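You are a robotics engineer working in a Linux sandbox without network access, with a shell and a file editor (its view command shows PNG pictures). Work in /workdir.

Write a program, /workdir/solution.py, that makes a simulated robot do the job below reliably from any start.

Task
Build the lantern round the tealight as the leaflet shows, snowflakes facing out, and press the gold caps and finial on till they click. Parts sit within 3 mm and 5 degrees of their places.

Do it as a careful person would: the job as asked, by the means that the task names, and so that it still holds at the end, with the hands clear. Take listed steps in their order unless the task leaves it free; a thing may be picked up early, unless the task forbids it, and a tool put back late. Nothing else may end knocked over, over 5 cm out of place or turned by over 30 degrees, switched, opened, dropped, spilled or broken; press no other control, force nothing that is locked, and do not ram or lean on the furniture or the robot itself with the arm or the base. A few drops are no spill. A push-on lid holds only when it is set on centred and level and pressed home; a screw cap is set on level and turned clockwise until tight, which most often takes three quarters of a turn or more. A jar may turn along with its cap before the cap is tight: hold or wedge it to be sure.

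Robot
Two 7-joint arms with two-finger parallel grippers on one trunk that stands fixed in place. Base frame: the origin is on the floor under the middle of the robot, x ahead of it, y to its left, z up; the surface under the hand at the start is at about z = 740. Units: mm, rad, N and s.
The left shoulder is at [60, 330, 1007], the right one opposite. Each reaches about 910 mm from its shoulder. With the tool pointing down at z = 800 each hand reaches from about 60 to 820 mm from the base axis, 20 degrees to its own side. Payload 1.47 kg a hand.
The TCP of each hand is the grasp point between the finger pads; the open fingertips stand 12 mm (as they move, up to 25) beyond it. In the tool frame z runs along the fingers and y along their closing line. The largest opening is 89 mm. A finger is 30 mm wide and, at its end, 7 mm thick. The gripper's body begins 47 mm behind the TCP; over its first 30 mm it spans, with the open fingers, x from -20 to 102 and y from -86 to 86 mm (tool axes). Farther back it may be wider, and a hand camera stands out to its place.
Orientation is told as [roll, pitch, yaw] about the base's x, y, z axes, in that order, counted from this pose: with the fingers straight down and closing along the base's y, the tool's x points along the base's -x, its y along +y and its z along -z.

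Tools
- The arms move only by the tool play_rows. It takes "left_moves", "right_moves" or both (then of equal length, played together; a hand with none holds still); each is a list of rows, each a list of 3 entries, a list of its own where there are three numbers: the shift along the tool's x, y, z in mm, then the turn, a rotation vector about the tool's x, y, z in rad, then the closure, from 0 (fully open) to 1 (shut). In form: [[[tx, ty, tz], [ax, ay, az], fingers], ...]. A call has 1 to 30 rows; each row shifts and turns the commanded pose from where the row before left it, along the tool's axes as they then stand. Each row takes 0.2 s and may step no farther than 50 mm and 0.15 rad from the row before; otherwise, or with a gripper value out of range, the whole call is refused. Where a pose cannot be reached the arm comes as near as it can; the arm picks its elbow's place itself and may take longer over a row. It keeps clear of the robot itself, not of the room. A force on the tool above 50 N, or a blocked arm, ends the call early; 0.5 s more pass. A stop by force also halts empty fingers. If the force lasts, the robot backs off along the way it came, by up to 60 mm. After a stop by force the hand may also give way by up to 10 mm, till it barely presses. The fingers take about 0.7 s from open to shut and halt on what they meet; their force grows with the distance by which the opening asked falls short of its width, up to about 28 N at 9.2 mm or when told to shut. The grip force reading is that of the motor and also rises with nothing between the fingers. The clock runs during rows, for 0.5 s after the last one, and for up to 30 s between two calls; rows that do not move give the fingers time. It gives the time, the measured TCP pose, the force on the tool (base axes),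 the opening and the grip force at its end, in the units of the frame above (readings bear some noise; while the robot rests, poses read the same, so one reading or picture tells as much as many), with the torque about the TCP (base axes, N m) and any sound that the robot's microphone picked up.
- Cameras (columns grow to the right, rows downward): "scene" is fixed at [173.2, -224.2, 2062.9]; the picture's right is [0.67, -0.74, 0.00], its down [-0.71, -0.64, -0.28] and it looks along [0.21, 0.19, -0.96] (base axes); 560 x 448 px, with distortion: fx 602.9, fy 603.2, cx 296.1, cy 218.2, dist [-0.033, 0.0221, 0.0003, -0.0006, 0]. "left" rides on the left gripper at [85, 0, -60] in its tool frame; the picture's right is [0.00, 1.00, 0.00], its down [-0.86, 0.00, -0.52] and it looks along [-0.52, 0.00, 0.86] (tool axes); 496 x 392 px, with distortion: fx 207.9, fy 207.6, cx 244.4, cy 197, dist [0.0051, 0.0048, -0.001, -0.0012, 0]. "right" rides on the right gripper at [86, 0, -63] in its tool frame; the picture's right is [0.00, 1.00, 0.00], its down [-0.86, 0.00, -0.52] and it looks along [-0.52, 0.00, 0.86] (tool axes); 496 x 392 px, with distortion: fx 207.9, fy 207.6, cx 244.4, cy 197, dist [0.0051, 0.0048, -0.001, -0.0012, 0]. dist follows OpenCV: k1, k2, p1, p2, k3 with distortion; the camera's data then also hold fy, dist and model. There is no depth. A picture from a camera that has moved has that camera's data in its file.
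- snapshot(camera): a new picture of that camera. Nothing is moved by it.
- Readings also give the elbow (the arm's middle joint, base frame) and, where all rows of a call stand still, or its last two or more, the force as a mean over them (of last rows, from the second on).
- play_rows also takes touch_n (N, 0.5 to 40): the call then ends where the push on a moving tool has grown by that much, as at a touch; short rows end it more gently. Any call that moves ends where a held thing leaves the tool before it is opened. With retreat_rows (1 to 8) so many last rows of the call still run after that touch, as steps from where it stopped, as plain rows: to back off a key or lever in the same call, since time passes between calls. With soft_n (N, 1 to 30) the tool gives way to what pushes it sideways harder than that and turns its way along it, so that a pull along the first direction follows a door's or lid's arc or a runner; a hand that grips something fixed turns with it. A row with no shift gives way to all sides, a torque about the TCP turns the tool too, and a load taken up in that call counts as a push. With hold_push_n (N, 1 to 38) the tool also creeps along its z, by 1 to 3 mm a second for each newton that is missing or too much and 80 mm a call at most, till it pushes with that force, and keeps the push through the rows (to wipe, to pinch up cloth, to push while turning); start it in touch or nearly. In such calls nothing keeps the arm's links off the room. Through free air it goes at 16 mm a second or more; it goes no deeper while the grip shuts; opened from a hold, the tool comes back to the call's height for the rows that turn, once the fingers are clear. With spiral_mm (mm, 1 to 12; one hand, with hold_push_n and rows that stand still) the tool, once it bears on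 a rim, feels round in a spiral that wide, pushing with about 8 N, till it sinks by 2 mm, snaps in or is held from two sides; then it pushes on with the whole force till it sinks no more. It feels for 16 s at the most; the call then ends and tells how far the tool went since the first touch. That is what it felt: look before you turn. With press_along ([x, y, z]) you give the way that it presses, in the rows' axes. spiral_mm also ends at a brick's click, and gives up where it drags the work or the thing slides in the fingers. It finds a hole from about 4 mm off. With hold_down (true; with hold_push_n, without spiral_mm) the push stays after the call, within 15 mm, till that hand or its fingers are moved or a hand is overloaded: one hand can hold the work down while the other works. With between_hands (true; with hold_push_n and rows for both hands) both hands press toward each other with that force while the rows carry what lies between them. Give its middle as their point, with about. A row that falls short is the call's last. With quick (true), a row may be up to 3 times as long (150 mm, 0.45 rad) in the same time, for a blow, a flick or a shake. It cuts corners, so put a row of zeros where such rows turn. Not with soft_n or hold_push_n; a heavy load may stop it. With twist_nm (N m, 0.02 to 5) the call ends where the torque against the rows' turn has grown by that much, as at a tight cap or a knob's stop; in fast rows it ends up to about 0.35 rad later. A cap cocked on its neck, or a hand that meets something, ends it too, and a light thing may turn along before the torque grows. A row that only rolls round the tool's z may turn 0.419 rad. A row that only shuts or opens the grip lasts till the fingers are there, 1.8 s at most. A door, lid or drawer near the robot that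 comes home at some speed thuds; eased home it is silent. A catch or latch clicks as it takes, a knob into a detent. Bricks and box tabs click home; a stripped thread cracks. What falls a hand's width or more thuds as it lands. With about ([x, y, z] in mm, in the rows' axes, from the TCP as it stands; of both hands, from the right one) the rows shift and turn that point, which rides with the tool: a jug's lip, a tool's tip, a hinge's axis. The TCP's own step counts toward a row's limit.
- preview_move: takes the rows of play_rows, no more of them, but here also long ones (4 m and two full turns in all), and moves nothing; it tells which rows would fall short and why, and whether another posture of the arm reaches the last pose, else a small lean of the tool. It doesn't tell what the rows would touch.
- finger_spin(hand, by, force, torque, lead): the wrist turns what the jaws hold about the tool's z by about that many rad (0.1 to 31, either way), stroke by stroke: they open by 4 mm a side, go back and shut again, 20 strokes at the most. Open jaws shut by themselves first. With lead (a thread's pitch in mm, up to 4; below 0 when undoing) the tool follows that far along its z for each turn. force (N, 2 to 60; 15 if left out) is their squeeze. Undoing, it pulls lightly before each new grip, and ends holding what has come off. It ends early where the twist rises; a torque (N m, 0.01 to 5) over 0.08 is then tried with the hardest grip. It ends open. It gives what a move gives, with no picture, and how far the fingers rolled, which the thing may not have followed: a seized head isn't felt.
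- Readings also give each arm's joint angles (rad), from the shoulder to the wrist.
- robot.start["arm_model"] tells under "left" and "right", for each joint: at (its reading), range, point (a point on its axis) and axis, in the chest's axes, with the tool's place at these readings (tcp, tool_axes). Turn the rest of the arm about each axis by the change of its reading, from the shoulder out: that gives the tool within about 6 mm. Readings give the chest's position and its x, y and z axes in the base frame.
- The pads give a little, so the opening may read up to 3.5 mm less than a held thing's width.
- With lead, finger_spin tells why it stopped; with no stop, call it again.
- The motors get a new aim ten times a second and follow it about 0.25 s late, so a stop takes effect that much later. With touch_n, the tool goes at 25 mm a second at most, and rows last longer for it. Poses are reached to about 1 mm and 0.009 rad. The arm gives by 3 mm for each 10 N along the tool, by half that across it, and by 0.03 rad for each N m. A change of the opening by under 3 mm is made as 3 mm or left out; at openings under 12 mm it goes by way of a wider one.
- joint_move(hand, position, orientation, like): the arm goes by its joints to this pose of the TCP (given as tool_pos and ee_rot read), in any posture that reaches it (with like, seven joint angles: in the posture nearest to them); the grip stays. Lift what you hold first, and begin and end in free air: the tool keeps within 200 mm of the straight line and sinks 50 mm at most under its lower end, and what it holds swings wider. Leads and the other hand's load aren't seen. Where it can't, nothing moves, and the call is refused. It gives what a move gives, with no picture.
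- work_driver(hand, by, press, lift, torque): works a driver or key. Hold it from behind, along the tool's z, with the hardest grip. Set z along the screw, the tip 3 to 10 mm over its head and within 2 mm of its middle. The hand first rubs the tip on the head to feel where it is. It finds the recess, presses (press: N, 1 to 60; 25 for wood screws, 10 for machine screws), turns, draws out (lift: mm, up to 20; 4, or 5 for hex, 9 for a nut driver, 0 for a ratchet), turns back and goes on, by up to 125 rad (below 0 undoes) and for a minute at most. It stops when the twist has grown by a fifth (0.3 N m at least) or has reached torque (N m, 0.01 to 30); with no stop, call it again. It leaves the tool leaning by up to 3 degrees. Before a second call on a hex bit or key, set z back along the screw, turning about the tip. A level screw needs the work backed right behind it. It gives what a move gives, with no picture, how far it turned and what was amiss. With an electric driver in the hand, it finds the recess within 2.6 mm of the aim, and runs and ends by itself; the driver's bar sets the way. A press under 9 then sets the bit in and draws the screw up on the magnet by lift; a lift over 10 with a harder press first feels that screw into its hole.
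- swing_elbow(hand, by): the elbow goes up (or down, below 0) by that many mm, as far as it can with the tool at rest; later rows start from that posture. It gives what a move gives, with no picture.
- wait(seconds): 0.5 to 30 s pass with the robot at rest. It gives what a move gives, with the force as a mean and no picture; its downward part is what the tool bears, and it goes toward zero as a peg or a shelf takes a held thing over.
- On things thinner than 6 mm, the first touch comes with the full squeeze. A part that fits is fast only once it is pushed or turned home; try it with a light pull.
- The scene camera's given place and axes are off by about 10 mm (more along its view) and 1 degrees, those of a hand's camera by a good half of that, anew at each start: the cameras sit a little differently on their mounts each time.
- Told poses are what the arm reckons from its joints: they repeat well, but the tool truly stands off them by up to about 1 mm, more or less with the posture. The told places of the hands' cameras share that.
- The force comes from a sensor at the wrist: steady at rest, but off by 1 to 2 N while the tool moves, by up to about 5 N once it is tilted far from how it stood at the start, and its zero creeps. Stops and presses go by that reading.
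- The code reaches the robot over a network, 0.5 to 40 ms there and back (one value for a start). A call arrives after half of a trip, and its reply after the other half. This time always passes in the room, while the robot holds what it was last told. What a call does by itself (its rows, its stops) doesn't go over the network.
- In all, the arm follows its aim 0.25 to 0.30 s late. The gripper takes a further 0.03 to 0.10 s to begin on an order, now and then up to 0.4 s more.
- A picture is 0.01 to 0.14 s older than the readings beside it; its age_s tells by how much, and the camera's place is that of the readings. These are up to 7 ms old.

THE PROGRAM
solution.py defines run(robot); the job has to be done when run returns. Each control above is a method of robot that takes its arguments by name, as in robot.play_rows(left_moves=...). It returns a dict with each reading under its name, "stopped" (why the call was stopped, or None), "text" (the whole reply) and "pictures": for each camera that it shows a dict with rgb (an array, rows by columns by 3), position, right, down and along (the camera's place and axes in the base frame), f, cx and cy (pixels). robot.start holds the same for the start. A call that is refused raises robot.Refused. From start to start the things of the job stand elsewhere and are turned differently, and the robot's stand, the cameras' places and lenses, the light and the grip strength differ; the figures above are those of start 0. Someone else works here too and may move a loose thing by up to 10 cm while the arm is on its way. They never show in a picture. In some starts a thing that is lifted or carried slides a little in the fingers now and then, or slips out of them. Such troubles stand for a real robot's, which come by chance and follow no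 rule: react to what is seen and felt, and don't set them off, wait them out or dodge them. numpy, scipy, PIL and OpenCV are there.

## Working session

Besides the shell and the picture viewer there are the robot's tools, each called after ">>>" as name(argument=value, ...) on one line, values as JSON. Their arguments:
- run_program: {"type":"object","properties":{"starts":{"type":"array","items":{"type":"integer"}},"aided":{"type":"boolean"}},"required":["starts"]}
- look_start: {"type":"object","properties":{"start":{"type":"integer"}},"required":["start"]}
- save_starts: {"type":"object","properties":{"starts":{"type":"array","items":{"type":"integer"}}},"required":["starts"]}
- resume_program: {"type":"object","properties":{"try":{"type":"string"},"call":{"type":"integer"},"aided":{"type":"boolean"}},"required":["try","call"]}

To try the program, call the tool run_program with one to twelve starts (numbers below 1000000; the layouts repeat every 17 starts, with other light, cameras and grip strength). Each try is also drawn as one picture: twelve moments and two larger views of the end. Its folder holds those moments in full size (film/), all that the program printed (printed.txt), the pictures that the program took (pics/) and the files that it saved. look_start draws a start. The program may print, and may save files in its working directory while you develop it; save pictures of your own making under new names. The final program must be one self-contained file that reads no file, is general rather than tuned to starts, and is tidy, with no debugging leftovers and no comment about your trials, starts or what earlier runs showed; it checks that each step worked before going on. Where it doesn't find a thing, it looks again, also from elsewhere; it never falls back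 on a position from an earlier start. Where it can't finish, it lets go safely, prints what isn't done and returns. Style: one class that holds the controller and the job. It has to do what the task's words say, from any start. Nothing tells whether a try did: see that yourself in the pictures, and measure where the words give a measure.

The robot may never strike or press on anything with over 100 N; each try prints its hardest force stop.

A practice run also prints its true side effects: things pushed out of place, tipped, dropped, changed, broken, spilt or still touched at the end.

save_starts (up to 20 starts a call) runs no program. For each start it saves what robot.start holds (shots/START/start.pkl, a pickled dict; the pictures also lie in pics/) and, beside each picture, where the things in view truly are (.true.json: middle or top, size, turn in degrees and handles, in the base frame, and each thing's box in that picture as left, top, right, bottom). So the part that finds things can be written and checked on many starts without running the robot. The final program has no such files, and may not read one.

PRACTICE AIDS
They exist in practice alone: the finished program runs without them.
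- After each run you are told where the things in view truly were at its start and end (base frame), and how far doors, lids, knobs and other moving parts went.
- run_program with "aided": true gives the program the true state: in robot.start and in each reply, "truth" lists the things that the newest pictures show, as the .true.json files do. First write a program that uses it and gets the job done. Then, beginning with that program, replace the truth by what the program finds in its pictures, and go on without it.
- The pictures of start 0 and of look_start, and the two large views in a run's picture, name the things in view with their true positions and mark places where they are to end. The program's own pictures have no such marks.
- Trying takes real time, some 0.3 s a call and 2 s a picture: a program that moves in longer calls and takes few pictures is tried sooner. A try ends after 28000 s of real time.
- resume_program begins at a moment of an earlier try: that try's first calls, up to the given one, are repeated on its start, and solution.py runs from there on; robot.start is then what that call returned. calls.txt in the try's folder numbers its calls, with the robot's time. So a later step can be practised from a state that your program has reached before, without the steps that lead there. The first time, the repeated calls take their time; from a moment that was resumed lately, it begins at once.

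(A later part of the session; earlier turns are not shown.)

```bash
cd /workdir; cat src/70_seeing.py src/75_finding.py
```

```text
    # ------------------------------------------------------------ seeing

    def look(self, hand):
        """Takes a picture with a hand's camera."""
        picture = self.robot.snapshot(camera=hand.name)["pictures"][hand.name]
        tool, opening = self.tool(hand), float(self.reading(hand, "grip_width"))
        near = np.concatenate([grown(finger_boxes(opening), 1.5), [box((-27, 35), 55, (-120, -46))]])
        return Record(
            image=(picture["rgb"] / np.float32(255)) ** np.float32(2.2), hand=hand, opening=opening,
            focal=np.array([picture["f"], picture.get("fy", picture["f"])]),
            centre=np.array([picture["cx"], picture["cy"]]), distortion=picture.get("dist", [0] * 5),
            bodies=np.concatenate([tool @ near, self.body(self.other(hand), load=False)]),
            tool=tool, colours=None)

    def sight(self, view, shape, chain, without=()):
        """A shape to be fitted in a view, with all that may hide it."""
        loads = [self.tool(hand) @ hand.hold @ hand.part.kind.boxes for hand in self.hands
                 if hand.part and hand.part.kind.shape is not shape]
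        covers = np.concatenate([view.bodies, self.things(without, furniture=False)] + loads)
        return Record(view=view, shape=shape, chain=chain, covers=chained(world_chain(view)) @ covers)

    def viewpoints(self, hand, target, distances, pitches=(-0.3, 0.0, 0.25, 0.5)):
        """Tool poses from which a hand's camera faces a point, with their joints and costs."""
        turns = np.array([yawed(yaw) @ pose(turn=(roll, 0, 0)) @ pitched(pitch) @ DOWN
                          for yaw in np.arange(16) * np.pi / 8
                          for pitch in pitches for roll in (0, -0.35, 0.35)])
        aims = apply(inv(hand.camera.pose), np.outer(distances, (0, -0.2, 0.98)))
        tools = (pose(target) @ turns[:, None] @ pose(-aims)).reshape(-1, 4, 4)
        joints, strain = postures(hand.arm, tools)
        tools, joints, strain = (values[strain < 4] for values in (tools, joints, strain))
        gaps = clearance(arm_boxes(hand.arm, joints, self.carried(hand)), self.things(), 30)
        return tools[gaps > 25], joints[gaps > 25], strain[gaps > 25]

    def survey(self, hand, shift=0):
        """Pictures of a hand's half of the table from high up."""
        side, views = np.sign(hand.arm.points[0, 1]), []
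        self.park(self.other(hand))
        for x, y, turn in ((440, 90, -1), (600, 250, -1), (600, 150, 1), (450, 370, 1)):
            goal = pose((x - shift, (y + shift) * side, 1085)) @ yawed(-turn * side * np.pi / 2) @ DOWN
            with suppress(Trouble):
                self.travel(hand, goal)
                views.append(self.look(hand))
        return views

    def circle(self, hand, target, distances, count):
        """Pictures of a point with the hand turned as differently as its arm allows."""
        tools, joints, strain = self.viewpoints(hand, target, distances)
        if len(tools) < count:
            return []
        cost = 0.15 * strain + norm(tools[:, :3, 3] - target, axis=1) / 400
        chosen = [cost.argmin()]
        while len(chosen) < count:
            novelty = np.min([apart(tools[i], tools)[1] for i in chosen], 0)
            chosen.append((cost - np.minimum(novelty, 1.3)).argmin())
        chosen.sort(key=lambda i: -joints[i, 6] * np.sign(self.reading(hand, "joint angles")[6]))
        self.make_room(hand, tools[chosen])
        views = []
        for i in chosen:
            with suppress(Trouble):
                self.travel(hand, tools[i])
                views.append(self.look(hand))
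        return views

    def refine(self, part, views, shift, turn, reaches=(6, 4, 3, 2, 2)):
        """Fits a part that no hand holds to the views; returns the sights."""
        middle = pose(apply(part.pose, part.kind.middle))
        chain = [link(middle, shift, turn), link(inv(middle) @ part.pose)]
        sights = [self.sight(view, part.kind.shape, world_chain(view, 0.5 * (len(views) > 1)) + chain, [part])
                  for view in views]
        fit(sights, reaches)
        part.pose = chained(chain)
        return sights

    # ------------------------------------------------------------ finding things

    def on_mat(self, points, margin=0.0):
        return (abs(apply(inv(self.mat.pose), points)[..., :2]) < np.add(MAT_HALF, margin)).all(-1)

    def ground(self, point):
        """The height of the mat or the table under a point."""
        return self.mat.pose[2, 3] + MAT_THICKNESS * self.on_mat(point)

    def nearest(self, views, point, count):
        """Those views that show a point from nearest by."""
        seen = [(apply(chained(world_chain(view)), point), view) for view in views]
        seen = [(norm(at), view) for at, view in seen if at[2] > 20 and in_picture(view, project(view, at), 20)]
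        return [view for _, view in sorted(seen, key=lambda pair: pair[0])[:count]]

    def find_leaflet(self, views):
        """The box of the leaflet: in the leaning plane behind the mat where its colours agree best."""
        across, behind = np.arange(-450, 451, 5.0), np.arange(0, 150, 4.0)
        page = np.stack(np.meshgrid([0.0], across, np.arange(20, 300, 6.0), indexing="ij"), -1)[0]
        foot, lean = self.mat.pose @ pose((MAT_HALF[0], 0, 0)), pitched(LEAFLET_LEAN)
        colour = np.array([(votes(views, apply(foot @ pose((gap, 0, 0)) @ lean, page))[[GREEN, WOOD]] ** 3).sum((0, 2))
                           for gap in behind])
        planes = list(product(behind, np.arange(-0.25, 0.25, 0.01)))
        rows = np.array([np.round((gap - slope * across) / 4) for gap, slope in planes], int)
        agreed = colour[rows.clip(0, len(behind) - 1), np.arange(len(across))]
        best = agreed.sum(1).argmax()
        middle = np.average(across, weights=agreed[best] ** 2 + 1e-6)
        gap, slope = planes[best]
        return foot @ pose((gap, 0, 0)) @ yawed(slope) @ lean @ box((-3, 150), (middle - 245, middle + 265), (0, 340))

    def map_room(self, views, height):
        """Finds the mat, the leaflet behind it and the cloth beside it; returns the colour maps."""
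        maps = ColourMaps(views, (600, 0), (400, 640))
        patches = maps.patches(maps[height + MAT_THICKNESS][BLUE] > 0.5)
        if not patches or (abs(patches[0][2] - MAT_HALF) > 40).any():
            raise Trouble("the mat is not to be seen")
        self.mat = Record(kind=MAT, pose=up(height) @ patches[0][1])
        self.leaflet = leaflet = self.find_leaflet(views)
        beside = ~self.on_mat(maps.grid, 25) & ~within(maps.grid + (0, 0, height + 20), grown(leaflet, 25)[None])
        cloths = [up(height) @ place @ box(*half, (0, 60), 10)
                  for area, place, half in maps.patches(beside & (maps[height + 20][GREEN] > 0.5)) if area > 2500]
        self.furnish([leaflet] + cloths, height)
        return maps

    def candidates(self, kind, rests, maps, count, beyond=0):
        """Where on the mat, or that far beyond it, the colours hint at a part; the best first."""
        found, on_mat, table = [], self.on_mat(maps.grid), self.mat.pose[2, 3]
        around = self.on_mat(maps.grid, beyond) & ~within(maps.grid + (0, 0, table + 2), self.furniture)
        for height, allowed in ((MAT_THICKNESS, on_mat), (0, around & ~on_mat)):
            if allowed.any():
                found += maps.peaks(kind, yawed(turn_of(self.mat.pose)[2]) @ rests, table + height,
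                                    count, 22, allowed)
        return sorted(found, key=lambda peak: -peak[1])[:count]

    def free(self, part):
        """Whether a part would be clear of all others."""
        others = [other.pose @ other.kind.boxes for other in self.parts if other is not part]
        return clearance((part.pose @ part.kind.boxes)[None], np.concatenate(others))[0] > -5

    def best_fit(self, kind, starts, views):
        """A part fitted to the views from each of these poses: the best one, and its support."""
        parts = [Record(kind=kind, pose=start, seat=None, tried=[]) for start in starts]
        shares = [support(self.refine(part, views, (4, 4, 0.4), (0.002, 0.002, 0.1), (4, 3, 2, 2, 2)))
                  for part in parts]
        return parts[np.argmax(shares)], max(shares)

    def look_closer(self, point, distances, count=3):
        """Pictures from round a point, by whichever hand gets there."""
        views = []
        for hand in sorted(self.hands, key=lambda hand: norm(hand.arm.points[0] - point)):
            if len(views) < count:
                views += self.circle(hand, point, distances, count)
        return views

    def find(self, kind, maps, count, beyond):
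        """Looks for that many parts of a kind, and adds those that it finds to the known ones."""
        found = []
        for starts, score in self.candidates(kind, kind.rests, maps, 2 * count + 1, beyond):
            views = self.nearest(maps.views, apply(starts[0], kind.middle), 10)
            if views and self.free(Record(kind=kind, pose=starts[0])):
                part, share = self.best_fit(kind, starts, views)
                found.append(Record(part=part, share=share, score=score + share, starts=starts))
        for guess in sorted(found, key=lambda guess: -guess.score):
            part, share = guess.part, guess.share
            if not count or guess.score < 0.8 or not self.free(part):
                continue
            self.parts.append(part)
            if share < 0.6:
                views = self.look_closer(apply(part.pose, kind.middle), (210, 250))
                self.parts.pop()
                part, share = self.best_fit(kind, [part.pose, *guess.starts], views)
                self.parts += [part] * int(share > 0.55)
            self.log("found", kind.name, part.pose[:3, 3], float(guess.score), guess.share, share)
            count -= int(share > 0.55)

    def greenness(self, panel, views):
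        """How much greener a panel looks from its y side than from the other."""
        points, total = apply(panel.pose, PANEL.face), 0
        others = box_planes(self.things([panel], furniture=False))
        for view in views:
            eye = inv(chained(world_chain(view)))[:3, 3]
            shares = votes([view], points[None])[:, 0] @ ~blocked(points, eye, others) / len(points)
            facing = unit(eye - points.mean(0)) @ panel.pose[:3, 1]
            total += (shares[GREEN] - shares[GREY] - shares[LIGHT]) * np.sign(facing) * (abs(facing) > 0.15)
        return total

    def face_snowflakes(self, panel, views):
        """Turns a panel's pose so that its y points to the green side with the snowflakes."""
        green = self.greenness(panel, views)
        if abs(green) < 0.6:
            green += self.greenness(panel, self.look_closer(apply(panel.pose, PANEL.middle), (210, 250), 4))
        self.log("green", float(green))
        if green < 0:
            panel.pose = panel.pose @ yawed(np.pi)

    def find_gold(self, maps, count):
        """Looks closely at gold spots till it knows that many more caps or finials."""
        spots = [starts[0, :3, 3] for starts, _ in self.candidates(CAP, EYE[None], maps, count + 3, 130)]
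        views = []
        for spot in spots:
            if count and self.free(Record(kind=CAP, pose=pose(spot))):
                close = [view for view in self.nearest(views, spot, 3) if norm(view.tool[:3, 3] - spot) < 120]
                if len(close) < 3:
                    self.parts.append(Record(kind=FINIAL, pose=pose(spot)))
                    close = self.look_closer(spot + (0, 0, 8), (160, 190))
                    self.parts.pop()
                    views += close
                part = self.identify(spot, close)
                if part and self.free(part):
                    self.parts.append(part)
                    count -= 1

    def identify(self, spot, views):
        """The gold part at a spot: the kind, and the way it rests, that fit the views best."""
        def trial(kind, start, reaches):
            part = Record(kind=kind, pose=start, seat=None, tried=[])
            sights = self.refine(part, views, (3, 3, 0.4), (0.02, 0.02, 0.25), reaches)
            return support(sights) + 2 * gold_overlap(sights), part, sights

        if not views:
            return None
        trials = [trial(kind, pose(spot) @ rest, (6, 4, 3)) for kind in (CAP, FINIAL) for rest in kind.rests]
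        trials = [trial(part.kind, part.pose, (3, 2, 2)) for _, part, _ in sorted(trials, key=lambda t: -t[0])[:8]]
        score, part, sights = max(trials, key=lambda t: t[0])
        self.log("gold", spot, *[f"{p.kind.name[0]}{np.degrees(np.arccos(p.pose[2,2])):.0f}/{np.degrees(np.arctan2(p.pose[1,2],p.pose[0,2])):.0f}:{s:.2f}" for s, p, _ in sorted(trials, key=lambda t: -t[0])], sights=sights)
        return part if score > 1.4 else None

    def calibrate(self):
        """Finds the base, and from it how each camera truly sits on its hand; returns the views."""
        left, right = self.hands
        views = self.survey(right) + self.survey(left)
        for hand in self.hands:
            hand.white = table_colour([view for view in views if view.hand is hand])
        found = self.candidates(BASE, BASE.rests, self.map_room(views, TABLE_HEIGHT), 1)
        if not found:
            raise Trouble("the base is not to be seen")
        self.base = Record(kind=BASE, pose=found[0][0][0], seat=EYE)
        self.parts = [self.base]
        self.furniture = np.concatenate([self.furniture, [self.mat.pose @ box(*MAT_HALF, (0, 108))]])
        close = [view for hand in (left, right)
                 for view in self.circle(hand, self.base.pose[:3, 3] + (0, 0, 16), (215, 250, 290), 7)]
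        sights = self.refine(self.base, close, (15, 15, 3), (0.001, 0.001, 0.1), (16, 12, 8, 6, 4, 3, 2, 2))
        self.log("base", self.base.pose[:3, 3], len(close), support(sights))
        if len(close) < 10 or support(sights) < 0.6:
            raise Trouble("the base is not seen well enough")
        for hand in self.hands:
            hand.camera = link(hand.camera.pose)
        for view in views:
            view.colours = None
        return views + close

    def take_stock(self, views):
        """Finds the room and the parts, and notes the stands that the posts and panels leave behind."""
        maps = self.map_room(views, self.base.pose[2, 3] - MAT_THICKNESS)
        self.refine(self.mat, views, (4, 4, 0.2), (0.0005, 0.0005, 0.02), (4, 3, 2, 2))
        self.furniture = np.concatenate([self.furniture, self.mat.pose @ MAT.boxes])
        maps = ColourMaps(views, self.mat.pose[:2, 3], np.add(MAT_HALF, 130))
        for kind, count, beyond in ((FRAME, 1, 130), (ROOF, 1, 130), (TEALIGHT, 1, 130), (POST, 4, 0), (PANEL, 4, 0)):
            self.find(kind, maps, count, beyond)
        self.holders = np.array([part.pose @ part.kind.stand for part in self.parts if part.kind in (POST, PANEL)])
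        for panel in self.loose(PANEL):
            self.face_snowflakes(panel, views)
        self.find_gold(maps, 5)

    def loose(self, kind):
        return [part for part in self.parts if part.kind is kind and part.seat is None]

    def missing(self, kind):
        """How many parts of a kind are not known to be anywhere."""
        return len(dict((step.name, seats) for step, seats in STEPS)[kind.name]) - sum(
            part.kind is kind for part in self.parts)

    def lose(self, part):
        """Forgets where a part is, but for where to start looking."""
        for hand in self.hands:
            if hand.part is part:
                part.pose, hand.part = self.tool(hand) @ hand.hold, None
        self.parts = [other for other in self.parts if other is not part]
        self.last_seen = apply(part.pose, part.kind.middle)

    def unexplained(self, views, kind):
        """The views without the colours of the room, and of known parts that look like this kind."""
        alike = np.concatenate([self.leaflet[None]] + [grown(part.pose @ part.kind.boxes, 1.5) for part in self.parts
                                                       if set(kind.colours) & set(part.kind.colours)])
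        result = []
        for view in views:
            colours = colours_of(view).copy()
            colours[~silhouette(view, grown(self.mat.pose @ MAT.boxes, -3)) & (colours == LIGHT)] = OTHER
            colours[silhouette(view, alike) & np.isin(colours, kind.colours)] = HIDDEN
            result.append(Record(**{**vars(view), "colours": colours}))
        return result

    def search(self, kind):
        """Looks for missing parts of a kind: round where one was last, then all over the table."""
        for attempt in range(self.last_seen is None, 3):
            if attempt == 0:
                views = self.look_closer(np.r_[self.last_seen[:2], self.ground(self.last_seen)], (270, 320), 4)
            else:
                views = [view for hand in self.hands for view in self.survey(hand, 40 * (attempt - 1))]
            maps = ColourMaps(views, self.mat.pose[:2, 3], np.add(MAT_HALF, 130))
            if kind in (CAP, FINIAL):
                self.find_gold(maps, self.missing(CAP) + self.missing(FINIAL))
            else:
                known = len(self.parts)
                self.find(kind, maps, self.missing(kind), 130)
                for panel in self.parts[known:] * (kind is PANEL):
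                    self.face_snowflakes(panel, views)
            if self.missing(kind) <= 0:
                break
        self.last_seen = None
```

```bash
cd /workdir; cat src/80_planning.py src/99_run.py; cat dev/devlib.py dev/full.py dev/mk.sh dev/ck.py dev/t.py dev/ed.py
```

```text
    # ------------------------------------------------------------ choosing grasps

    def rate(self, hand, part, tools, placed, width, rise):
        """Costs of tool poses on a placed part, for coming along the fingers and for carrying it upright."""
        fixed = np.concatenate([self.things([part]), grown(self.other(hand).parked, 25)])
        cost = np.zeros(len(tools))
        closed, opened = hand_boxes(width + 3), hand_boxes(min(width + SPARE, WIDEST))
        near = np.minimum(8, lowest(tools[:, None] @ closed[[1, 6, -1]]) - self.mat.pose[2, 3])
        live = np.flatnonzero(near > 1.1)
        for boxes, lift, back in ([(closed[[2, 7]], 0, 0)] + [(opened, 0, back) for back in np.linspace(0, BACK, 5)]
                                  + [(closed, lift, 0) for lift in np.arange(0, rise + 1, 15)]):
            moved = (up(lift) @ tools[live] @ up(-back))[:, None] @ boxes
            near[live] = np.minimum(near[live], clearance(moved, fixed, 8))
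            if not lift:
                near[live] *= clearance(moved, placed[live, None] @ part.kind.boxes, 1) > 0.5
            live = live[near[live] > 1.1]
            if len(boxes) > 2 and (lift, back) in ((0, 0), (0, BACK), (rise // 15 * 15, 0)):
                joints, strain = postures(hand.arm, up(lift) @ tools[live] @ up(-back))
                cost[live] += strain / 2 + abs(joints - self.reading(hand, "joint angles")).sum(1) / 40
                live = live[np.isfinite(strain)]
        result = np.full(len(tools), np.inf)
        result[live] = cost[live] + (8 - near[live]) / 5
        return result

    def rate_grasps(self, hand, part, places, rise):
        """Costs of each of a part's grasps at each of these poses of it."""
        tools = places @ part.kind.tools[:, None]
        places, cost = np.broadcast_to(places, tools.shape), np.zeros(tools.shape[:2])
        for width in np.unique(part.kind.widths):
            alike = np.broadcast_to(part.kind.widths[:, None] == width, cost.shape)
            cost[alike] = self.rate(hand, part, tools[alike], places[alike], width, rise)
        return cost

    def best_goal(self, hand, goals, rise, extra=0.0):
        """Which of these poses the held part is best brought to; None if to none of them."""
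        cost = extra + self.rate(hand, hand.part, goals @ inv(hand.hold), goals, hand.width, rise)
        return cost.argmin() if np.isfinite(cost).any() else None

    def free_spots(self, part):
        """Free places on the mat that both arms reach well, the best first."""
        spots = apply(self.mat.pose, np.array(list(product(
            np.arange(-130, 131, 20), np.arange(-300, 301, 20), [MAT_THICKNESS]))))
        room = clearance((pose(spots) @ box(1, 1, (1, 60)))[:, None], self.things([part], furniture=False), 90)
        cost, chosen = norm(spots[:, :2] - (430, 0), axis=1) / 5 - room, []
        for _ in range(3):
            chosen.append(spots[cost.argmin()])
            cost[norm(spots - chosen[-1], axis=1) < 70] = np.inf
        return pose(chosen)

    def fit_together(self, kind, hold, width):
        """Which grasps leave room for a hand that has the part in this hold."""
        other = np.concatenate([inv(hold) @ up(-back) @ hand_boxes(min(width + SPARE, WIDEST)) for back in (0, 25)])
        return np.all([clearance((kind.tools @ up(-back))[:, None] @ hand_boxes(kind.widths[0] + SPARE), other, 5) > 3
                       for back in (0, 25)], 0) & (kind.widths == kind.widths[0])

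    def onward(self, part, seat, detours):
        """For each hand and grasp, the cost of getting a part from there to its seat."""
        kind = part.kind
        goals = self.base.pose @ seat @ kind.symmetry
        cost = np.array([self.rate_grasps(hand, part, goals, kind.entry + HOVER).min(1) for hand in self.hands])
        if detours and kind is not PANEL:
            upright = self.free_spots(part)[0] @ round_about(8) @ kind.rests[0]
            staged = np.array([self.rate_grasps(hand, part, upright, LIFT).min(1) for hand in self.hands])
            cost = np.minimum(cost, np.minimum(8 + staged, 30))
        if detours and kind in (POST, PANEL):
            pairs = np.array([self.fit_together(kind, inv(grasp.tool), grasp.width) for grasp in kind.grasps])
            for _ in range(3):
                cost = np.minimum(cost, 9 + np.where(pairs, (cost + kind.costs)[::-1, None], np.inf).min(2))
        return cost + kind.costs

    def choose(self, parts, seat):
        """The best hand, part and grasp for a seat.

        Where no plain grasp leads straight there, detours count too, and fingers that come a
        little askew: the part lines up with them as they shut.
        """
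        kind = parts[0].kind
        tips = (kind.tools @ up(fingertip(kind.widths) - 7))[:, None, None]
        for detours in (False, True):
            skews = np.array([0] + both(0.06, 0.12) * detours)
            shifts = kind.symmetry[:, None] @ tips @ pose(turn=np.outer(skews, (1, 0, 0))) @ inv(tips)
            shifts = shifts.reshape(len(tips), -1, 4, 4)
            onward, choices = self.onward(parts[0], seat, detours), []
            for hand, part in product(self.hands, parts):
                cost = (self.rate_grasps(hand, part, part.pose @ shifts, LIFT)
                        + np.tile(40 * abs(skews), len(kind.symmetry)) + onward[int(hand is self.hands[1]), :, None])
                for tool in part.tried:
                    distance, angle = apart(tool, part.pose @ shifts @ kind.tools[:, None])
                    cost += 8 * np.exp(-distance / 30 - angle / 0.5)
                grasp, shift = np.unravel_index(cost.argmin(), cost.shape)
                choices.append(Record(cost=cost[grasp, shift], hand=hand, part=part, shift=shifts[grasp, shift],
                                      hold=inv(kind.tools[grasp]), width=kind.widths[grasp]))
            choice = min(choices, key=lambda choice: choice.cost)
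            if choice.cost < (np.inf if detours else 12):
                self.log("choice", kind.name, choice.hand.name, choice.cost, choice.part.pose[:3, 3], "z", (choice.part.pose @ choice.shift @ inv(choice.hold))[:3, 2], "detour" * detours)
                return choice
        raise Trouble(f"no {kind.name} can be taken hold of")

    def meeting(self, giver, hold):
        """A pose of the held part in mid air at which the other hand can take it in that hold."""
        taker = self.other(giver)
        fingers = [inv(giver.hold)[:3, 2], inv(hold)[:3, 2]][::1 if giver is self.hands[0] else -1]
        above, left = -unit(fingers[0] + fingers[1]), unit(fingers[1] - fingers[0])
        level = pose(turn=Rotation.from_matrix([np.cross(left, above), left, above]).as_rotvec())
        places = np.array([pose((x, y, z)) @ yawed(yaw) @ pitched(pitch) @ pose(turn=(roll, 0, 0))
                           for x, y, z, yaw, pitch, roll in product(
                               (380, 480), (-80, 80), (960, 1040), (-1, -0.5, 0, 0.5, 1), (-1, -0.5, 0), (-0.4, 0, 0.4))])
        places = places @ level @ pose(-giver.part.kind.middle)
        cost, bodies = 0, []
        for hand, held in ((giver, giver.hold), (taker, hold)):
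            cost += postures(hand.arm, places @ inv(held) @ up(-BACK))[1]
            joints, strain = postures(hand.arm, places @ inv(held))
            bodies.append(arm_boxes(hand.arm, joints, self.carried(hand)))
            cost += strain + abs(joints - self.reading(hand, "joint angles")).sum(1) / 10
            cost += np.where(clearance(bodies[-1], self.things(), 30) > 25, 0, np.inf)
        for first, second in (bodies, bodies[::-1]):
            cost += np.where(clearance(first[:, -2:], second, 40) > 35, 0, np.inf)
        return places[cost.argmin()] if np.isfinite(cost).any() else None

def run(robot):
    LanternBuilder(robot).run()

import pickle,os,time as _time,traceback
np.set_printoptions(precision=1,suppress=True,linewidth=200)
_KINDS={k.name:k for k in (MAT,BASE,TEALIGHT,POST,PANEL,FRAME,CAP,ROOF,FINIAL)}
class _P(pickle.Pickler):
    def persistent_id(s,o):
        if isinstance(o,Record) and any(o is k for k in _KINDS.values()): return o.name
class _U(pickle.Unpickler):
    def persistent_load(s,p): return _KINDS[p]
class Proxy:
    def __init__(s,r,b): s.r=r; s.b=b; s.n=0; s.start=r.start; s.Refused=r.Refused; s.f=open('trace.txt','w')
    def __getattr__(s,name):
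        fn=getattr(s.r,name)
        def call(**k):
            s.n+=1; r=fn(**k); s.last=r; s.b.note(r)
            h='left' if 'left_moves' in k or k.get('hand')=='left' else 'right'
            extra={a:v for a,v in k.items() if not a.endswith('_moves')}
            if name=='snapshot': s.f.write(f"{s.n} snap {k['camera']}\n")
            elif h+'_tool_pos' in r:
                s.f.write(f"{s.n} t{r['time']:.1f} {name} {h} {len(k.get(h+'_moves',[]))} {extra} {r[h+'_tool_pos']} F{r[h+'_wrist_force']} w{r[h+'_grip_width']} {r['stopped'] or ''} {r.get('sound') or ''}\n")
            s.f.flush(); return r
        return call
def _drawn(sights,half=75,sc=2,tag=''):
    v=sights[0].view; U=[];S=[]
    for s in sights:
        T=chained(s.chain); sh=outline(v,s.shape,T,s.covers)
        U.append(project(v,apply(T,s.shape.points[sh]))); sup=getattr(s,'support',[])
        S.append(sup if len(sup)==len(sh) else np.full(len(sh),2))
    s=sights[0]; P=project(v,apply(chained(s.chain),s.shape.points)); c=(P.min(0)+P.max(0))/2
    half=int(np.clip((P.max(0)-P.min(0)).max()*0.5+25,50,190)); sc=300/(2*half)
    c=np.clip(np.round(c),0,[495,391]).astype(int); U=np.vstack(U); S=np.hstack(S)
    im=np.pad((255*v.image.clip(0,1)**(0.75/2.2)).astype(np.uint8),((half,half),(half,half),(0,0)))[c[1]:c[1]+2*half,c[0]:c[0]+2*half]
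    im=cv2.resize(im,(300,300),interpolation=cv2.INTER_CUBIC)
    for u,ok in zip((U-c+half+0.5)*sc-0.5,S):
        if abs(u).max()<999: cv2.circle(im,tuple(np.round(u*16).astype(int).tolist()),12,[(255,0,0),(0,255,0),(255,255,0)][int(ok)],-1,cv2.LINE_AA,4)
    cv2.putText(im,str(tag),(4,14),0,0.45,(255,255,0),1)
    return im
class Dev(LanternBuilder):
    def __init__(s,r):
        s.truth={}; s.logf=open('log.txt','w'); s.t0=_time.time(); s.k=0
        for d in ('ck','ov','vw'): os.makedirs(d,exist_ok=True)
        p=Proxy(r,s)
        if r.start['time']>0:
            d=_U(open(open('/workdir/dev/resume.txt').read().strip(),'rb')).load()
            p.n=d.pop('calls'); s.__dict__.update(d); s.robot=p; s.state=r.start; s.resumed=True
        else:
            super().__init__(p); s.note(r.start); s.resumed=False
    def note(s,r):
        for t in r.get('truth') or []:
            s.truth[(t['name'],)+tuple(np.round(np.array(t['centre'])/12))]=t
    def dump(s):
        d={k:v for k,v in s.__dict__.items() if k not in('robot','logf','t0','resumed')}; d['calls']=s.robot.n
        d['state']={k:v for k,v in s.state.items() if k!='pictures'}
        return d
    def checkpoint(s,tag):
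        _P(open(f'ck/{s.robot.n}.pkl','wb')).dump(s.dump()); s.log('== CK',tag,f"t{s.state['time']:.0f} real{_time.time()-s.t0:.0f}")
    def look(s,hand):
        v=super().look(hand); v.n=s.robot.n; d=s.dump()
        d={k:x for k,x in d.items() if k not in('views','truth')}
        _P(open(f'vw/{v.n}.pkl','wb')).dump(dict(b=d,hand=hand.name,pic=s.robot.last['pictures'][hand.name],truth=s.robot.last.get('truth')))
        return v
    def log(s,*a,sights=None):
        s.logf.write(f'{s.robot.n} '+' '.join(f'{x:.2f}' if isinstance(x,float) else str(x) for x in a)+'\n'); s.logf.flush()
        if sights:
            for v in {id(x.view):x.view for x in sights}.values():
                s.k+=1; cv2.imwrite(f'ov/{v.n:04d}_{s.k}.png',_drawn([x for x in sights if x.view is v],tag=f'{v.n} {a[0]} {v.hand.name}')[...,::-1])
def run(robot):
    b=Dev(robot)
    try: b.run()
    except Exception: b.log(traceback.format_exc()); raise
    b.log('END',f"t{b.state['time']:.0f} real{_time.time()-b.t0:.0f}")
#!/bin/sh
# mk.sh [dev file ...]: builds solution.py from src, with dev files appended
cd /workdir; cat src/*.py > solution.py
for f in "$@"; do cat dev/$f >> solution.py; done
python -c "import ast;ast.parse(open('solution.py').read())" && wc -l solution.py
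from data import *
import data
load('devlib.py','truth.py'); globals().update({k:v for k,v in G.items() if not k.startswith('__')})
class NoRobot:
    n=0
    def snapshot(s,camera): return {'pictures':{camera:s.pic}}
def _mk(d):
    b=LanternBuilder.__new__(LanternBuilder); b.__dict__.update(d); b.robot=NoRobot(); b.log=lambda *a,**k:print(*a); return b
def rundir(run): return sorted(glob.glob(f'/workdir/runs/{run}*'))[-1]
def ck(run,n): return _mk(G['_U'](open(f'{rundir(run)}/ck/{n}.pkl','rb')).load())
def vw(run,n,b=None):
    d=G['_U'](open(f'{rundir(run)}/vw/{n}.pkl','rb')).load()
    if b is None: b=_mk(d['b'])
    keep=b.state; b.state=d['b']['state']; b.robot.pic=d['pic']; v=b.look(b.hands[d['hand']=='right']); v.rgb=d['pic']['rgb']; v.truth=d['truth']; v.n=n; b.state=keep
    return b,v
from plan import *
def stage(b,upto):
    for kind,seats in STEPS:
        if kind is upto: break
        for p,s in zip(b.loose(kind),seats): p.seat=s; p.pose=b.base.pose@s
if __name__=='__main__':
  for k in (0,6):
    b,r=world(k); stage(b,CAP); b.log=lambda *a,**k:0
    for h in b.hands: b.park(h)
    caps=b.loose(CAP); print([ (p.pose[:3,3],p.pose[:3,2]) for p in caps])
    seats=STEPS[4][1]
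    part=caps[0]
    tilt=np.degrees(np.arccos(-CAP.tools[:,2,2]))
    for s in seats:
        t=time.time(); c=b.onward(part,s,False)
        print((b.base.pose@s)[:3,3],[sorted(set(np.round(tilt[np.isfinite(x)]).astype(int).tolist())) for x in c],time.time()-t)
def sub(f,a,b):
    import glob
    f=f if '/' in f else glob.glob(f'/workdir/src/{f}*')[0]
    s=open(f).read(); assert s.count(a)==1,(f,a,s.count(a)); open(f,'w').write(s.replace(a,b))
```

```bash
cd /workdir; cat src/85_skills.py
```

```text
    # ------------------------------------------------------------ taking and setting down

    def sight_part(self, hand, part, shift, turn):
        """Corrects a part's pose by a picture from the hand that goes for it."""
        before, views = part.pose, [self.look(hand)]
        sights = self.refine(part, views, shift, turn, (5, 3, 2, 2))
        distance, angle = apart(before @ pose(part.kind.middle), part.pose @ pose(part.kind.middle))
        self.log("sight", part.kind.name, hand.name, support(sights), distance, angle, sights=sights)
        return support(sights) > 0.4 and distance < 5

    def grasp(self, hand, part, hold, width, shift=(2, 2, 0.4), turn=(0.003, 0.003, 0.04)):
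        """Brings the fingers round a part and shuts them; tells whether it was still there to be had."""
        self.set_fingers(hand, width + SPARE)
        self.travel(hand, part.pose @ inv(hold) @ up(-BACK))
        if not self.sight_part(hand, part, shift, turn):
            return False
        tool = part.pose @ inv(hold)
        if (self.move(hand, [tool @ up(8 - BACK), tool], 5, touch_n=5)
                and self.sight_part(hand, part, np.multiply(shift, 0.4), np.multiply(turn, 0.4))):
            self.settle(hand, part.pose @ inv(hold), within=0.7)
            found = self.set_fingers(hand, 0)
            self.log("width", found)
            if max(width - 2.5, 0.7) < found < width + 1.5:
                hand.part, hand.hold, hand.width, part.tried = part, hold, width, []
                return True
        self.back_off(hand, width)
        return False

    def back_off(self, hand, width):
        """Opens the fingers and draws them back."""
        self.set_fingers(hand, width + SPARE)
        self.move(hand, [hand.aim @ up(-8), hand.aim @ up(-BACK)], 15)

    def release(self, hand):
        hand.part.pose, hand.part = self.tool(hand) @ hand.hold, None
        self.back_off(hand, hand.width)

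    def pick(self, choice):
        """Takes a part where it rests and lifts it."""
        hand, part = choice.hand, choice.part
        hold = choice.hold @ inv(choice.shift)
        tool = part.pose @ inv(hold)
        part.tried.append(tool)
        self.make_room(hand, [tool])
        if not self.grasp(hand, part, hold, choice.width):
            self.lose(part)
            raise Trouble(f"the {part.kind.name} was not where it had been seen")
        hand.hold = choice.hold
        self.move(hand, [up(LIFT) @ hand.aim], 8)

    def set_down(self, hand, tilts):
        """Sets the held part on a free spot of the mat, tilted by one of these angles; tells whether it could.

        A part that is let go of tilted finds its own rest, and has to be looked for.
        """
        part, kind = hand.part, hand.part.kind
        turns = (round_about(12)[:, None, None] @ pitched(tilts)[:, None] @ kind.symmetry).reshape(-1, 4, 4)
        foot = (turns[:, 2, :3] @ kind.shape.points.T).min(1)
        fingers = np.concatenate([hand_boxes(hand.width + more) for more in (3, SPARE)])
        gap = np.maximum(0, foot + 1.2 - lowest((turns @ inv(hand.hold))[:, None] @ fingers))
        cost = np.where(gap < 15 * np.any(tilts) + 0.01, gap / 2 + 3 * np.arccos(turns[:, 2, 2].clip(-1, 1)), np.inf)
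        spots = self.free_spots(part)
        goals = (spots[:, None] @ up(gap - foot) @ turns).reshape(-1, 4, 4)
        best = self.best_goal(hand, goals, LIFT, np.tile(cost, len(spots)))
        if best is None:
            return False
        tool = goals[best] @ inv(hand.hold)
        self.make_room(hand, [tool])
        self.travel(hand, up(LIFT) @ tool)
        self.measure(hand, [self.look(hand)])
        self.move(hand, [up(10) @ goals[best] @ inv(hand.hold)], 10)
        self.lower(hand, 13, 1, 3)
        self.log("set down", goals[best][:3, 3], goals[best][:3, 2], self.height(hand, goals[best]))
        self.release(hand)
        part.pose = goals[best]
        if part.pose[2, 2] < 0.999:
            self.lose(part)
        return True

    def hand_over(self, giver, seat):
        """Passes the held part to the other hand, in a grasp that brings it nearer to its seat."""
        taker, part, kind = self.other(giver), giver.part, giver.part.kind
        if kind not in (POST, PANEL):
            return False
        cost = self.onward(part, seat, True)[int(taker is self.hands[1])]
        cost[~self.fit_together(kind, giver.hold, giver.width)] = np.inf
        for grasp in cost.argsort()[:min(12, np.isfinite(cost).sum())]:
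            place = self.meeting(giver, inv(kind.tools[grasp]))
            if place is not None:
                break
        else:
            return False
        self.log("hand over", giver.name, cost[grasp], place[:3, 3], place[:3, 2])
        self.make_room(giver, [place @ inv(giver.hold)])
        self.travel(giver, place @ inv(giver.hold))
        self.measure(giver, [self.look(giver)])
        part.pose = self.tool(giver) @ giver.hold
        if not self.grasp(taker, part, inv(kind.tools[grasp]), kind.widths[grasp], 1.5, 0.015):
            raise Trouble(f"the {taker.name} hand missed the {kind.name}")
        self.release(giver)
        return True

    # ------------------------------------------------------------ building

    def observe(self, hand, tools, target):
        """Sets the other hand where it sees a point from the side while this one works there."""
        watcher = self.other(hand)
        joints = postures(hand.arm, np.array(tools))[0]
        busy = arm_boxes(hand.arm, joints, self.carried(hand)).reshape(-1, 4, 4)
        covers = box_planes(np.concatenate([self.things(), self.body(hand, load=False)]))
        spots, joints, cost = self.viewpoints(watcher, target, (230, 300), (-1.1, -0.75, 0.75, 1.1))
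        eyes = (spots @ inv(watcher.camera.pose))[:, :3, 3]
        across = abs(unit(eyes - target) @ hand.aim[:3, 1])
        cost = (cost / 3 - 4 * np.minimum(across, 0.8) + norm(eyes - target, axis=1) / 150
                + abs(joints - self.reading(watcher, "joint angles")).sum(1) / 12)
        clear = clearance(arm_boxes(watcher.arm, joints, self.carried(watcher)), busy, 40) > 35
        order = [i for i in cost.argsort()
                 if clear[i] and across[i] > 0.35 and not blocked(target[None], eyes[i], covers)[0]]
        for i in order[:4]:
            with suppress(Trouble):
                self.travel(watcher, spots[i])
                return True
        self.make_room(hand, tools)
        return False

    def measure(self, hand, views, final=True):
        """Fits the lantern and the held part to the views; returns the base's pose as this hand has it."""
        kind, tool = hand.part.kind, self.tool(hand)
        chains = [[hand.camera, link(inv(tool))] if view.hand is hand else world_chain(view, 1.0) for view in views]
        base, built = link(self.base.pose, (1.5, 1.5, 0.6), (0.002, 0.002, 0.01)), []
        for view, chain in zip(views, chains):
            built.append(self.sight(view, BASE.rods, chain + [base], [self.base]))
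            built += [self.sight(view, part.kind.shape, chain + [base, link(part.seat)], [part])
                      for part in self.parts if part.seat is not None and part.kind is not PANEL]
        fit(built, (5, 3, 2, 2))
        pads = up(fingertip(hand.width) - 8)
        sights = [self.sight(view, kind.shape, [link(chained(chain) @ tool)]) for view, chain in zip(views, chains)]

        def trial(hold, freedom, reaches):
            grip = [link(pads, (0.5 * freedom, 0.3, 0.4 * freedom), (0.005, 0.01 * freedom, 0.005)),
                    link(inv(pads) @ hold)]
            for sight in sights:
                sight.chain[1:] = grip
            fit(sights, reaches)
            return Record(share=support(sights), hold=chained(grip))

        slips = [pads @ pose((x, 0, z), (0, turn, 0)) @ inv(pads) @ hand.hold
                 for x, z, turn in product((0, 4, -4, 8, -8), (0, 4, 8, 12), (0, 0.1, -0.1, 0.25, -0.25))
                 if turn == 0 or abs(x) + z < 9]
        slipped = max((trial(slip, 4, (5, 3)) for slip in slips), key=lambda each: each.share)
        slipped, best = trial(slipped.hold, 2, (3, 2, 2)), trial(hand.hold, 1, (5, 3, 2, 2))
        first = best.share
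        if slipped.share > best.share + 0.07:
            best = slipped
        change = inv(pads) @ best.hold @ inv(hand.hold) @ pads
        other = inv(pads) @ slipped.hold @ inv(hand.hold) @ pads
        trial(best.hold, 0.01, (2,))
        self.log("measure", len(views), first, slipped.share, support(built), "SLID" * (best is slipped), "grip", change[::2, 3], round(turn_of(change)[1] * 1000),
                 "alt", other[::2, 3], round(turn_of(other)[1] * 1000), "base", (base.pose - self.base.pose)[:3, 3], sights=sights + built)
        moved = norm(apply(best.hold, kind.shape.points) - apply(hand.hold, kind.shape.points), axis=1).max()
        sure = moved < 2.5 and best.share > kind.seen - 0.1
        if sure or final:
            hand.hold = best.hold
        return Record(base=base.pose, sure=sure)

    def lower(self, hand, depth, stride, push):
        """Goes straight down till the hand pushes that hard; tells whether it went all the way."""
        return self.move(hand, [up(-depth) @ hand.aim], stride, touch_n=push)

    def height(self, hand, goal):
        """How far the held part is over its goal."""
        return (self.tool(hand) @ hand.hold - goal)[2, 3]

    def enter(self, hand, goal, tries):
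        """Feels for the way in, always at the likeliest spot that no touch has ruled out."""
        kind = hand.part.kind
        spots = np.array(list(product(np.arange(-4, 4.1, 0.5), np.arange(-4, 4.1, 0.5), [0])))
        chance = np.exp(-norm(spots, axis=1) ** 2 / 3)
        fits = norm(spots[:, None] - spots, axis=2) < kind.play
        for _ in range(tries):
            mouth = pose(spots[(fits @ chance).argmax()] + (0, 0, kind.entry + 2.5)) @ goal @ inv(hand.hold)
            self.move(hand, [up(2) @ mouth, mouth], 6)
            self.settle(hand, mouth, hand.hold[:3, 3])
            self.lower(hand, min(kind.entry, 7) + 2.5, 1, 3.5)
            offset = (self.tool(hand) @ hand.hold - goal)[:3, 3] - (0, 0, kind.entry)
            self.log("entered", offset, self.reading(hand, "wrist_force"))
            if offset[2] < -3:
                return True
            chance[norm((spots - offset)[:, :2], axis=1) < kind.play] *= 0.15
            self.move(hand, [up(3) @ hand.aim])
        return False

    def seat_home(self, hand, goal):
        """Slides a part that has found its way in down to its seat; tells whether it got there."""
        for push in (4, 8, 14):
            if self.height(hand, goal) > 12:
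                self.lower(hand, self.height(hand, goal) - 5, 5, push + 3)
            if self.height(hand, goal) < 12:
                self.lower(hand, max(self.height(hand, goal), 0) + 3, 1, push)
            self.log("seated", self.height(hand, goal), self.reading(hand, "wrist_force"), (self.tool(hand) @ hand.hold - goal)[:2, 3])
            if self.height(hand, goal) < 2.8:
                return True
            self.measure(hand, [self.look(hand)])
            self.move(hand, [up(self.height(hand, goal) + 2) @ goal @ inv(hand.hold)])
        return False

    def press(self, hand, goal, clicks):
        """Presses the held part down, harder step by step, till there are more clicks than these."""
        for push in (8, 15, 22, 29, 34, 38, 38):
            if self.clicks > clicks:
                break
            self.move(hand, [hand.aim] * 5, hold_push_n=push, press_along=(-hand.aim[2, :3]).tolist())
            hand.aim = self.tool(hand)
            self.log("press", push, self.height(hand, goal), self.reading(hand, "wrist_force"), self.state.get("heard"))
        return self.clicks > clicks

    def place(self, hand, seat):
        """Brings the held part down on its seat and lets go of it."""
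        part, kind, clicks = hand.part, hand.part.kind, self.clicks
        for watched in (False, True):
            home = self.base.pose @ seat @ inv(hand.hold)
            hover = up(kind.entry + HOVER) @ home
            tools = [hover, home, home @ up(-BACK)]
            self.make_room(hand, tools)
            self.travel(hand, hover)
            views = [self.look(hand)]
            if watched and self.observe(hand, tools, (up(kind.entry + HOVER + 2) @ self.base.pose @ seat)[:3, 3]):
                views.append(self.look(self.other(hand)))
            seen = self.measure(hand, views, watched)
            goal = seen.base @ seat
            self.follow(seen.base)
            if (seen.sure or watched) and self.best_goal(hand, goal[None], kind.entry) is not None:
                if self.enter(hand, goal, 10 if watched else 4):
                    break
        else:
            raise Trouble(f"the {kind.name} does not find its way in")
        if not (self.press(hand, goal, clicks) if kind in (CAP, FINIAL) else self.seat_home(hand, goal)):
            self.move(hand, [up(kind.entry + HOVER - self.height(hand, goal)) @ hand.aim], 8)
            raise Trouble(f"the {kind.name} does not go home")
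        self.release(hand)
        part.seat, part.pose = seat, self.base.pose @ seat

    def follow(self, base):
        """Moves the lantern, as it is known, level to where its base was seen."""
        shift = (base - self.base.pose)[:3, 3] * (1, 1, 0)
        moved = pose(shift) @ self.base.pose @ yawed(turn_of(inv(self.base.pose) @ base)[2])
        for part in self.parts:
            if part.seat is not None:
                part.pose = moved @ part.seat

    def install(self, kind, seat):
        """Gets a part of this kind onto a seat, going on from whatever each step has left."""
        trouble = None
        for _ in range(16):
            hand = next((hand for hand in self.hands if hand.part), None)
            try:
                if not hand:
                    if self.missing(kind) > 0:
                        self.search(kind)
                    if not self.loose(kind):
                        break
                    self.pick(self.choose(self.loose(kind), seat))
                    continue
                seats = seat @ kind.symmetry
                best = self.best_goal(hand, self.base.pose @ seats, kind.entry + HOVER)
                if best is not None:
                    return self.place(hand, seats[best])
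                if not ((kind is not PANEL and self.set_down(hand, [0])) or self.hand_over(hand, seat)
                        or self.set_down(hand, np.radians([15, 30, 90, 105]))):
                    raise Trouble(f"the {kind.name} cannot be set down as it is held")
            except Trouble as error:
                trouble = error
                self.log("TROUBLE", error)
        raise trouble or Trouble(f"no {kind.name} is to be found")

    def pull_base(self):
        """Slides the base a little nearer, by a rod, if it stands far out or has a part close behind it."""
        base, middle = self.base, self.base.pose[:3, 3]
        behind = pose(middle) @ box((40, 170), 110, 40)
        if middle[0] < FAR and not within(np.array([part.pose[:3, 3] for part in self.parts]), [behind]).any():
            return
        shifts = pose(np.outer(np.arange(12, 39, 2), (-1, 0, 0)))
        swept = (shifts @ pose(middle) @ box((-100, 0), 66, (2, 30)))[:, None]
        shifts = shifts[clearance(swept, self.things([base])) > 0]
        places = base.pose @ BASE.symmetry
        cost = np.array([self.rate_grasps(hand, base, places, 0) + BASE.costs[:, None] for hand in self.hands])
        cost += 2 * abs((places @ BASE.tools[:, None])[..., 1, 1]) + (places @ BASE.tools[:, None])[..., 0, 3] / 100
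        which, grasp, place = np.unravel_index(cost.argmin(), cost.shape)
        hand, hold = self.hands[which], inv(BASE.symmetry[place] @ BASE.tools[grasp])
        if len(shifts) and np.isfinite(cost.min()):
            self.make_room(hand, shifts @ base.pose @ inv(hold))
            if self.grasp(hand, base, hold, BASE.widths[grasp]):
                self.move(hand, [shifts[-1] @ hand.aim], 3, touch_n=15)
                self.release(hand)
            self.locate_base()

    def locate_base(self):
        """Finds afresh where the base stands."""
        middle = self.base.pose[:3, 3]
        self.base.pose[2, 3] = self.ground(middle)
        self.base.pose = pose(self.base.pose[:3, 3]) @ yawed(np.arctan2(*self.base.pose[1::-1, 0]))
        sights = self.refine(self.base, self.look_closer(middle + (0, 0, 16), (250, 290)),
                             (10, 10, 0.4), (0.001, 0.001, 0.1), (16, 12, 8, 6, 4, 3, 2, 2))
        self.log("base", middle, self.base.pose[:3, 3], turn_of(self.base.pose) * 57, support(sights), sights=sights)

    def build(self):
        if len(self.loose(TEALIGHT)):
            self.pull_base()
        for kind, seats in STEPS:
            for seat in sorted(seats, key=lambda seat: -(self.base.pose @ seat)[0, 3]):
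                if not any(part.kind is kind and part.seat is not None and norm((part.seat - seat)[:3, 3]) < 5
                           for part in self.parts):
                    self.install(kind, seat)
                    self.checkpoint(kind.name)

    def run(self):
        try:
            if not self.base:
                self.take_stock(self.calibrate())
                self.checkpoint("stock")
            self.build()
        except Trouble as trouble:
            print(f"Not finished: {trouble}.")
        for hand in self.hands:
            self.park(hand)
```

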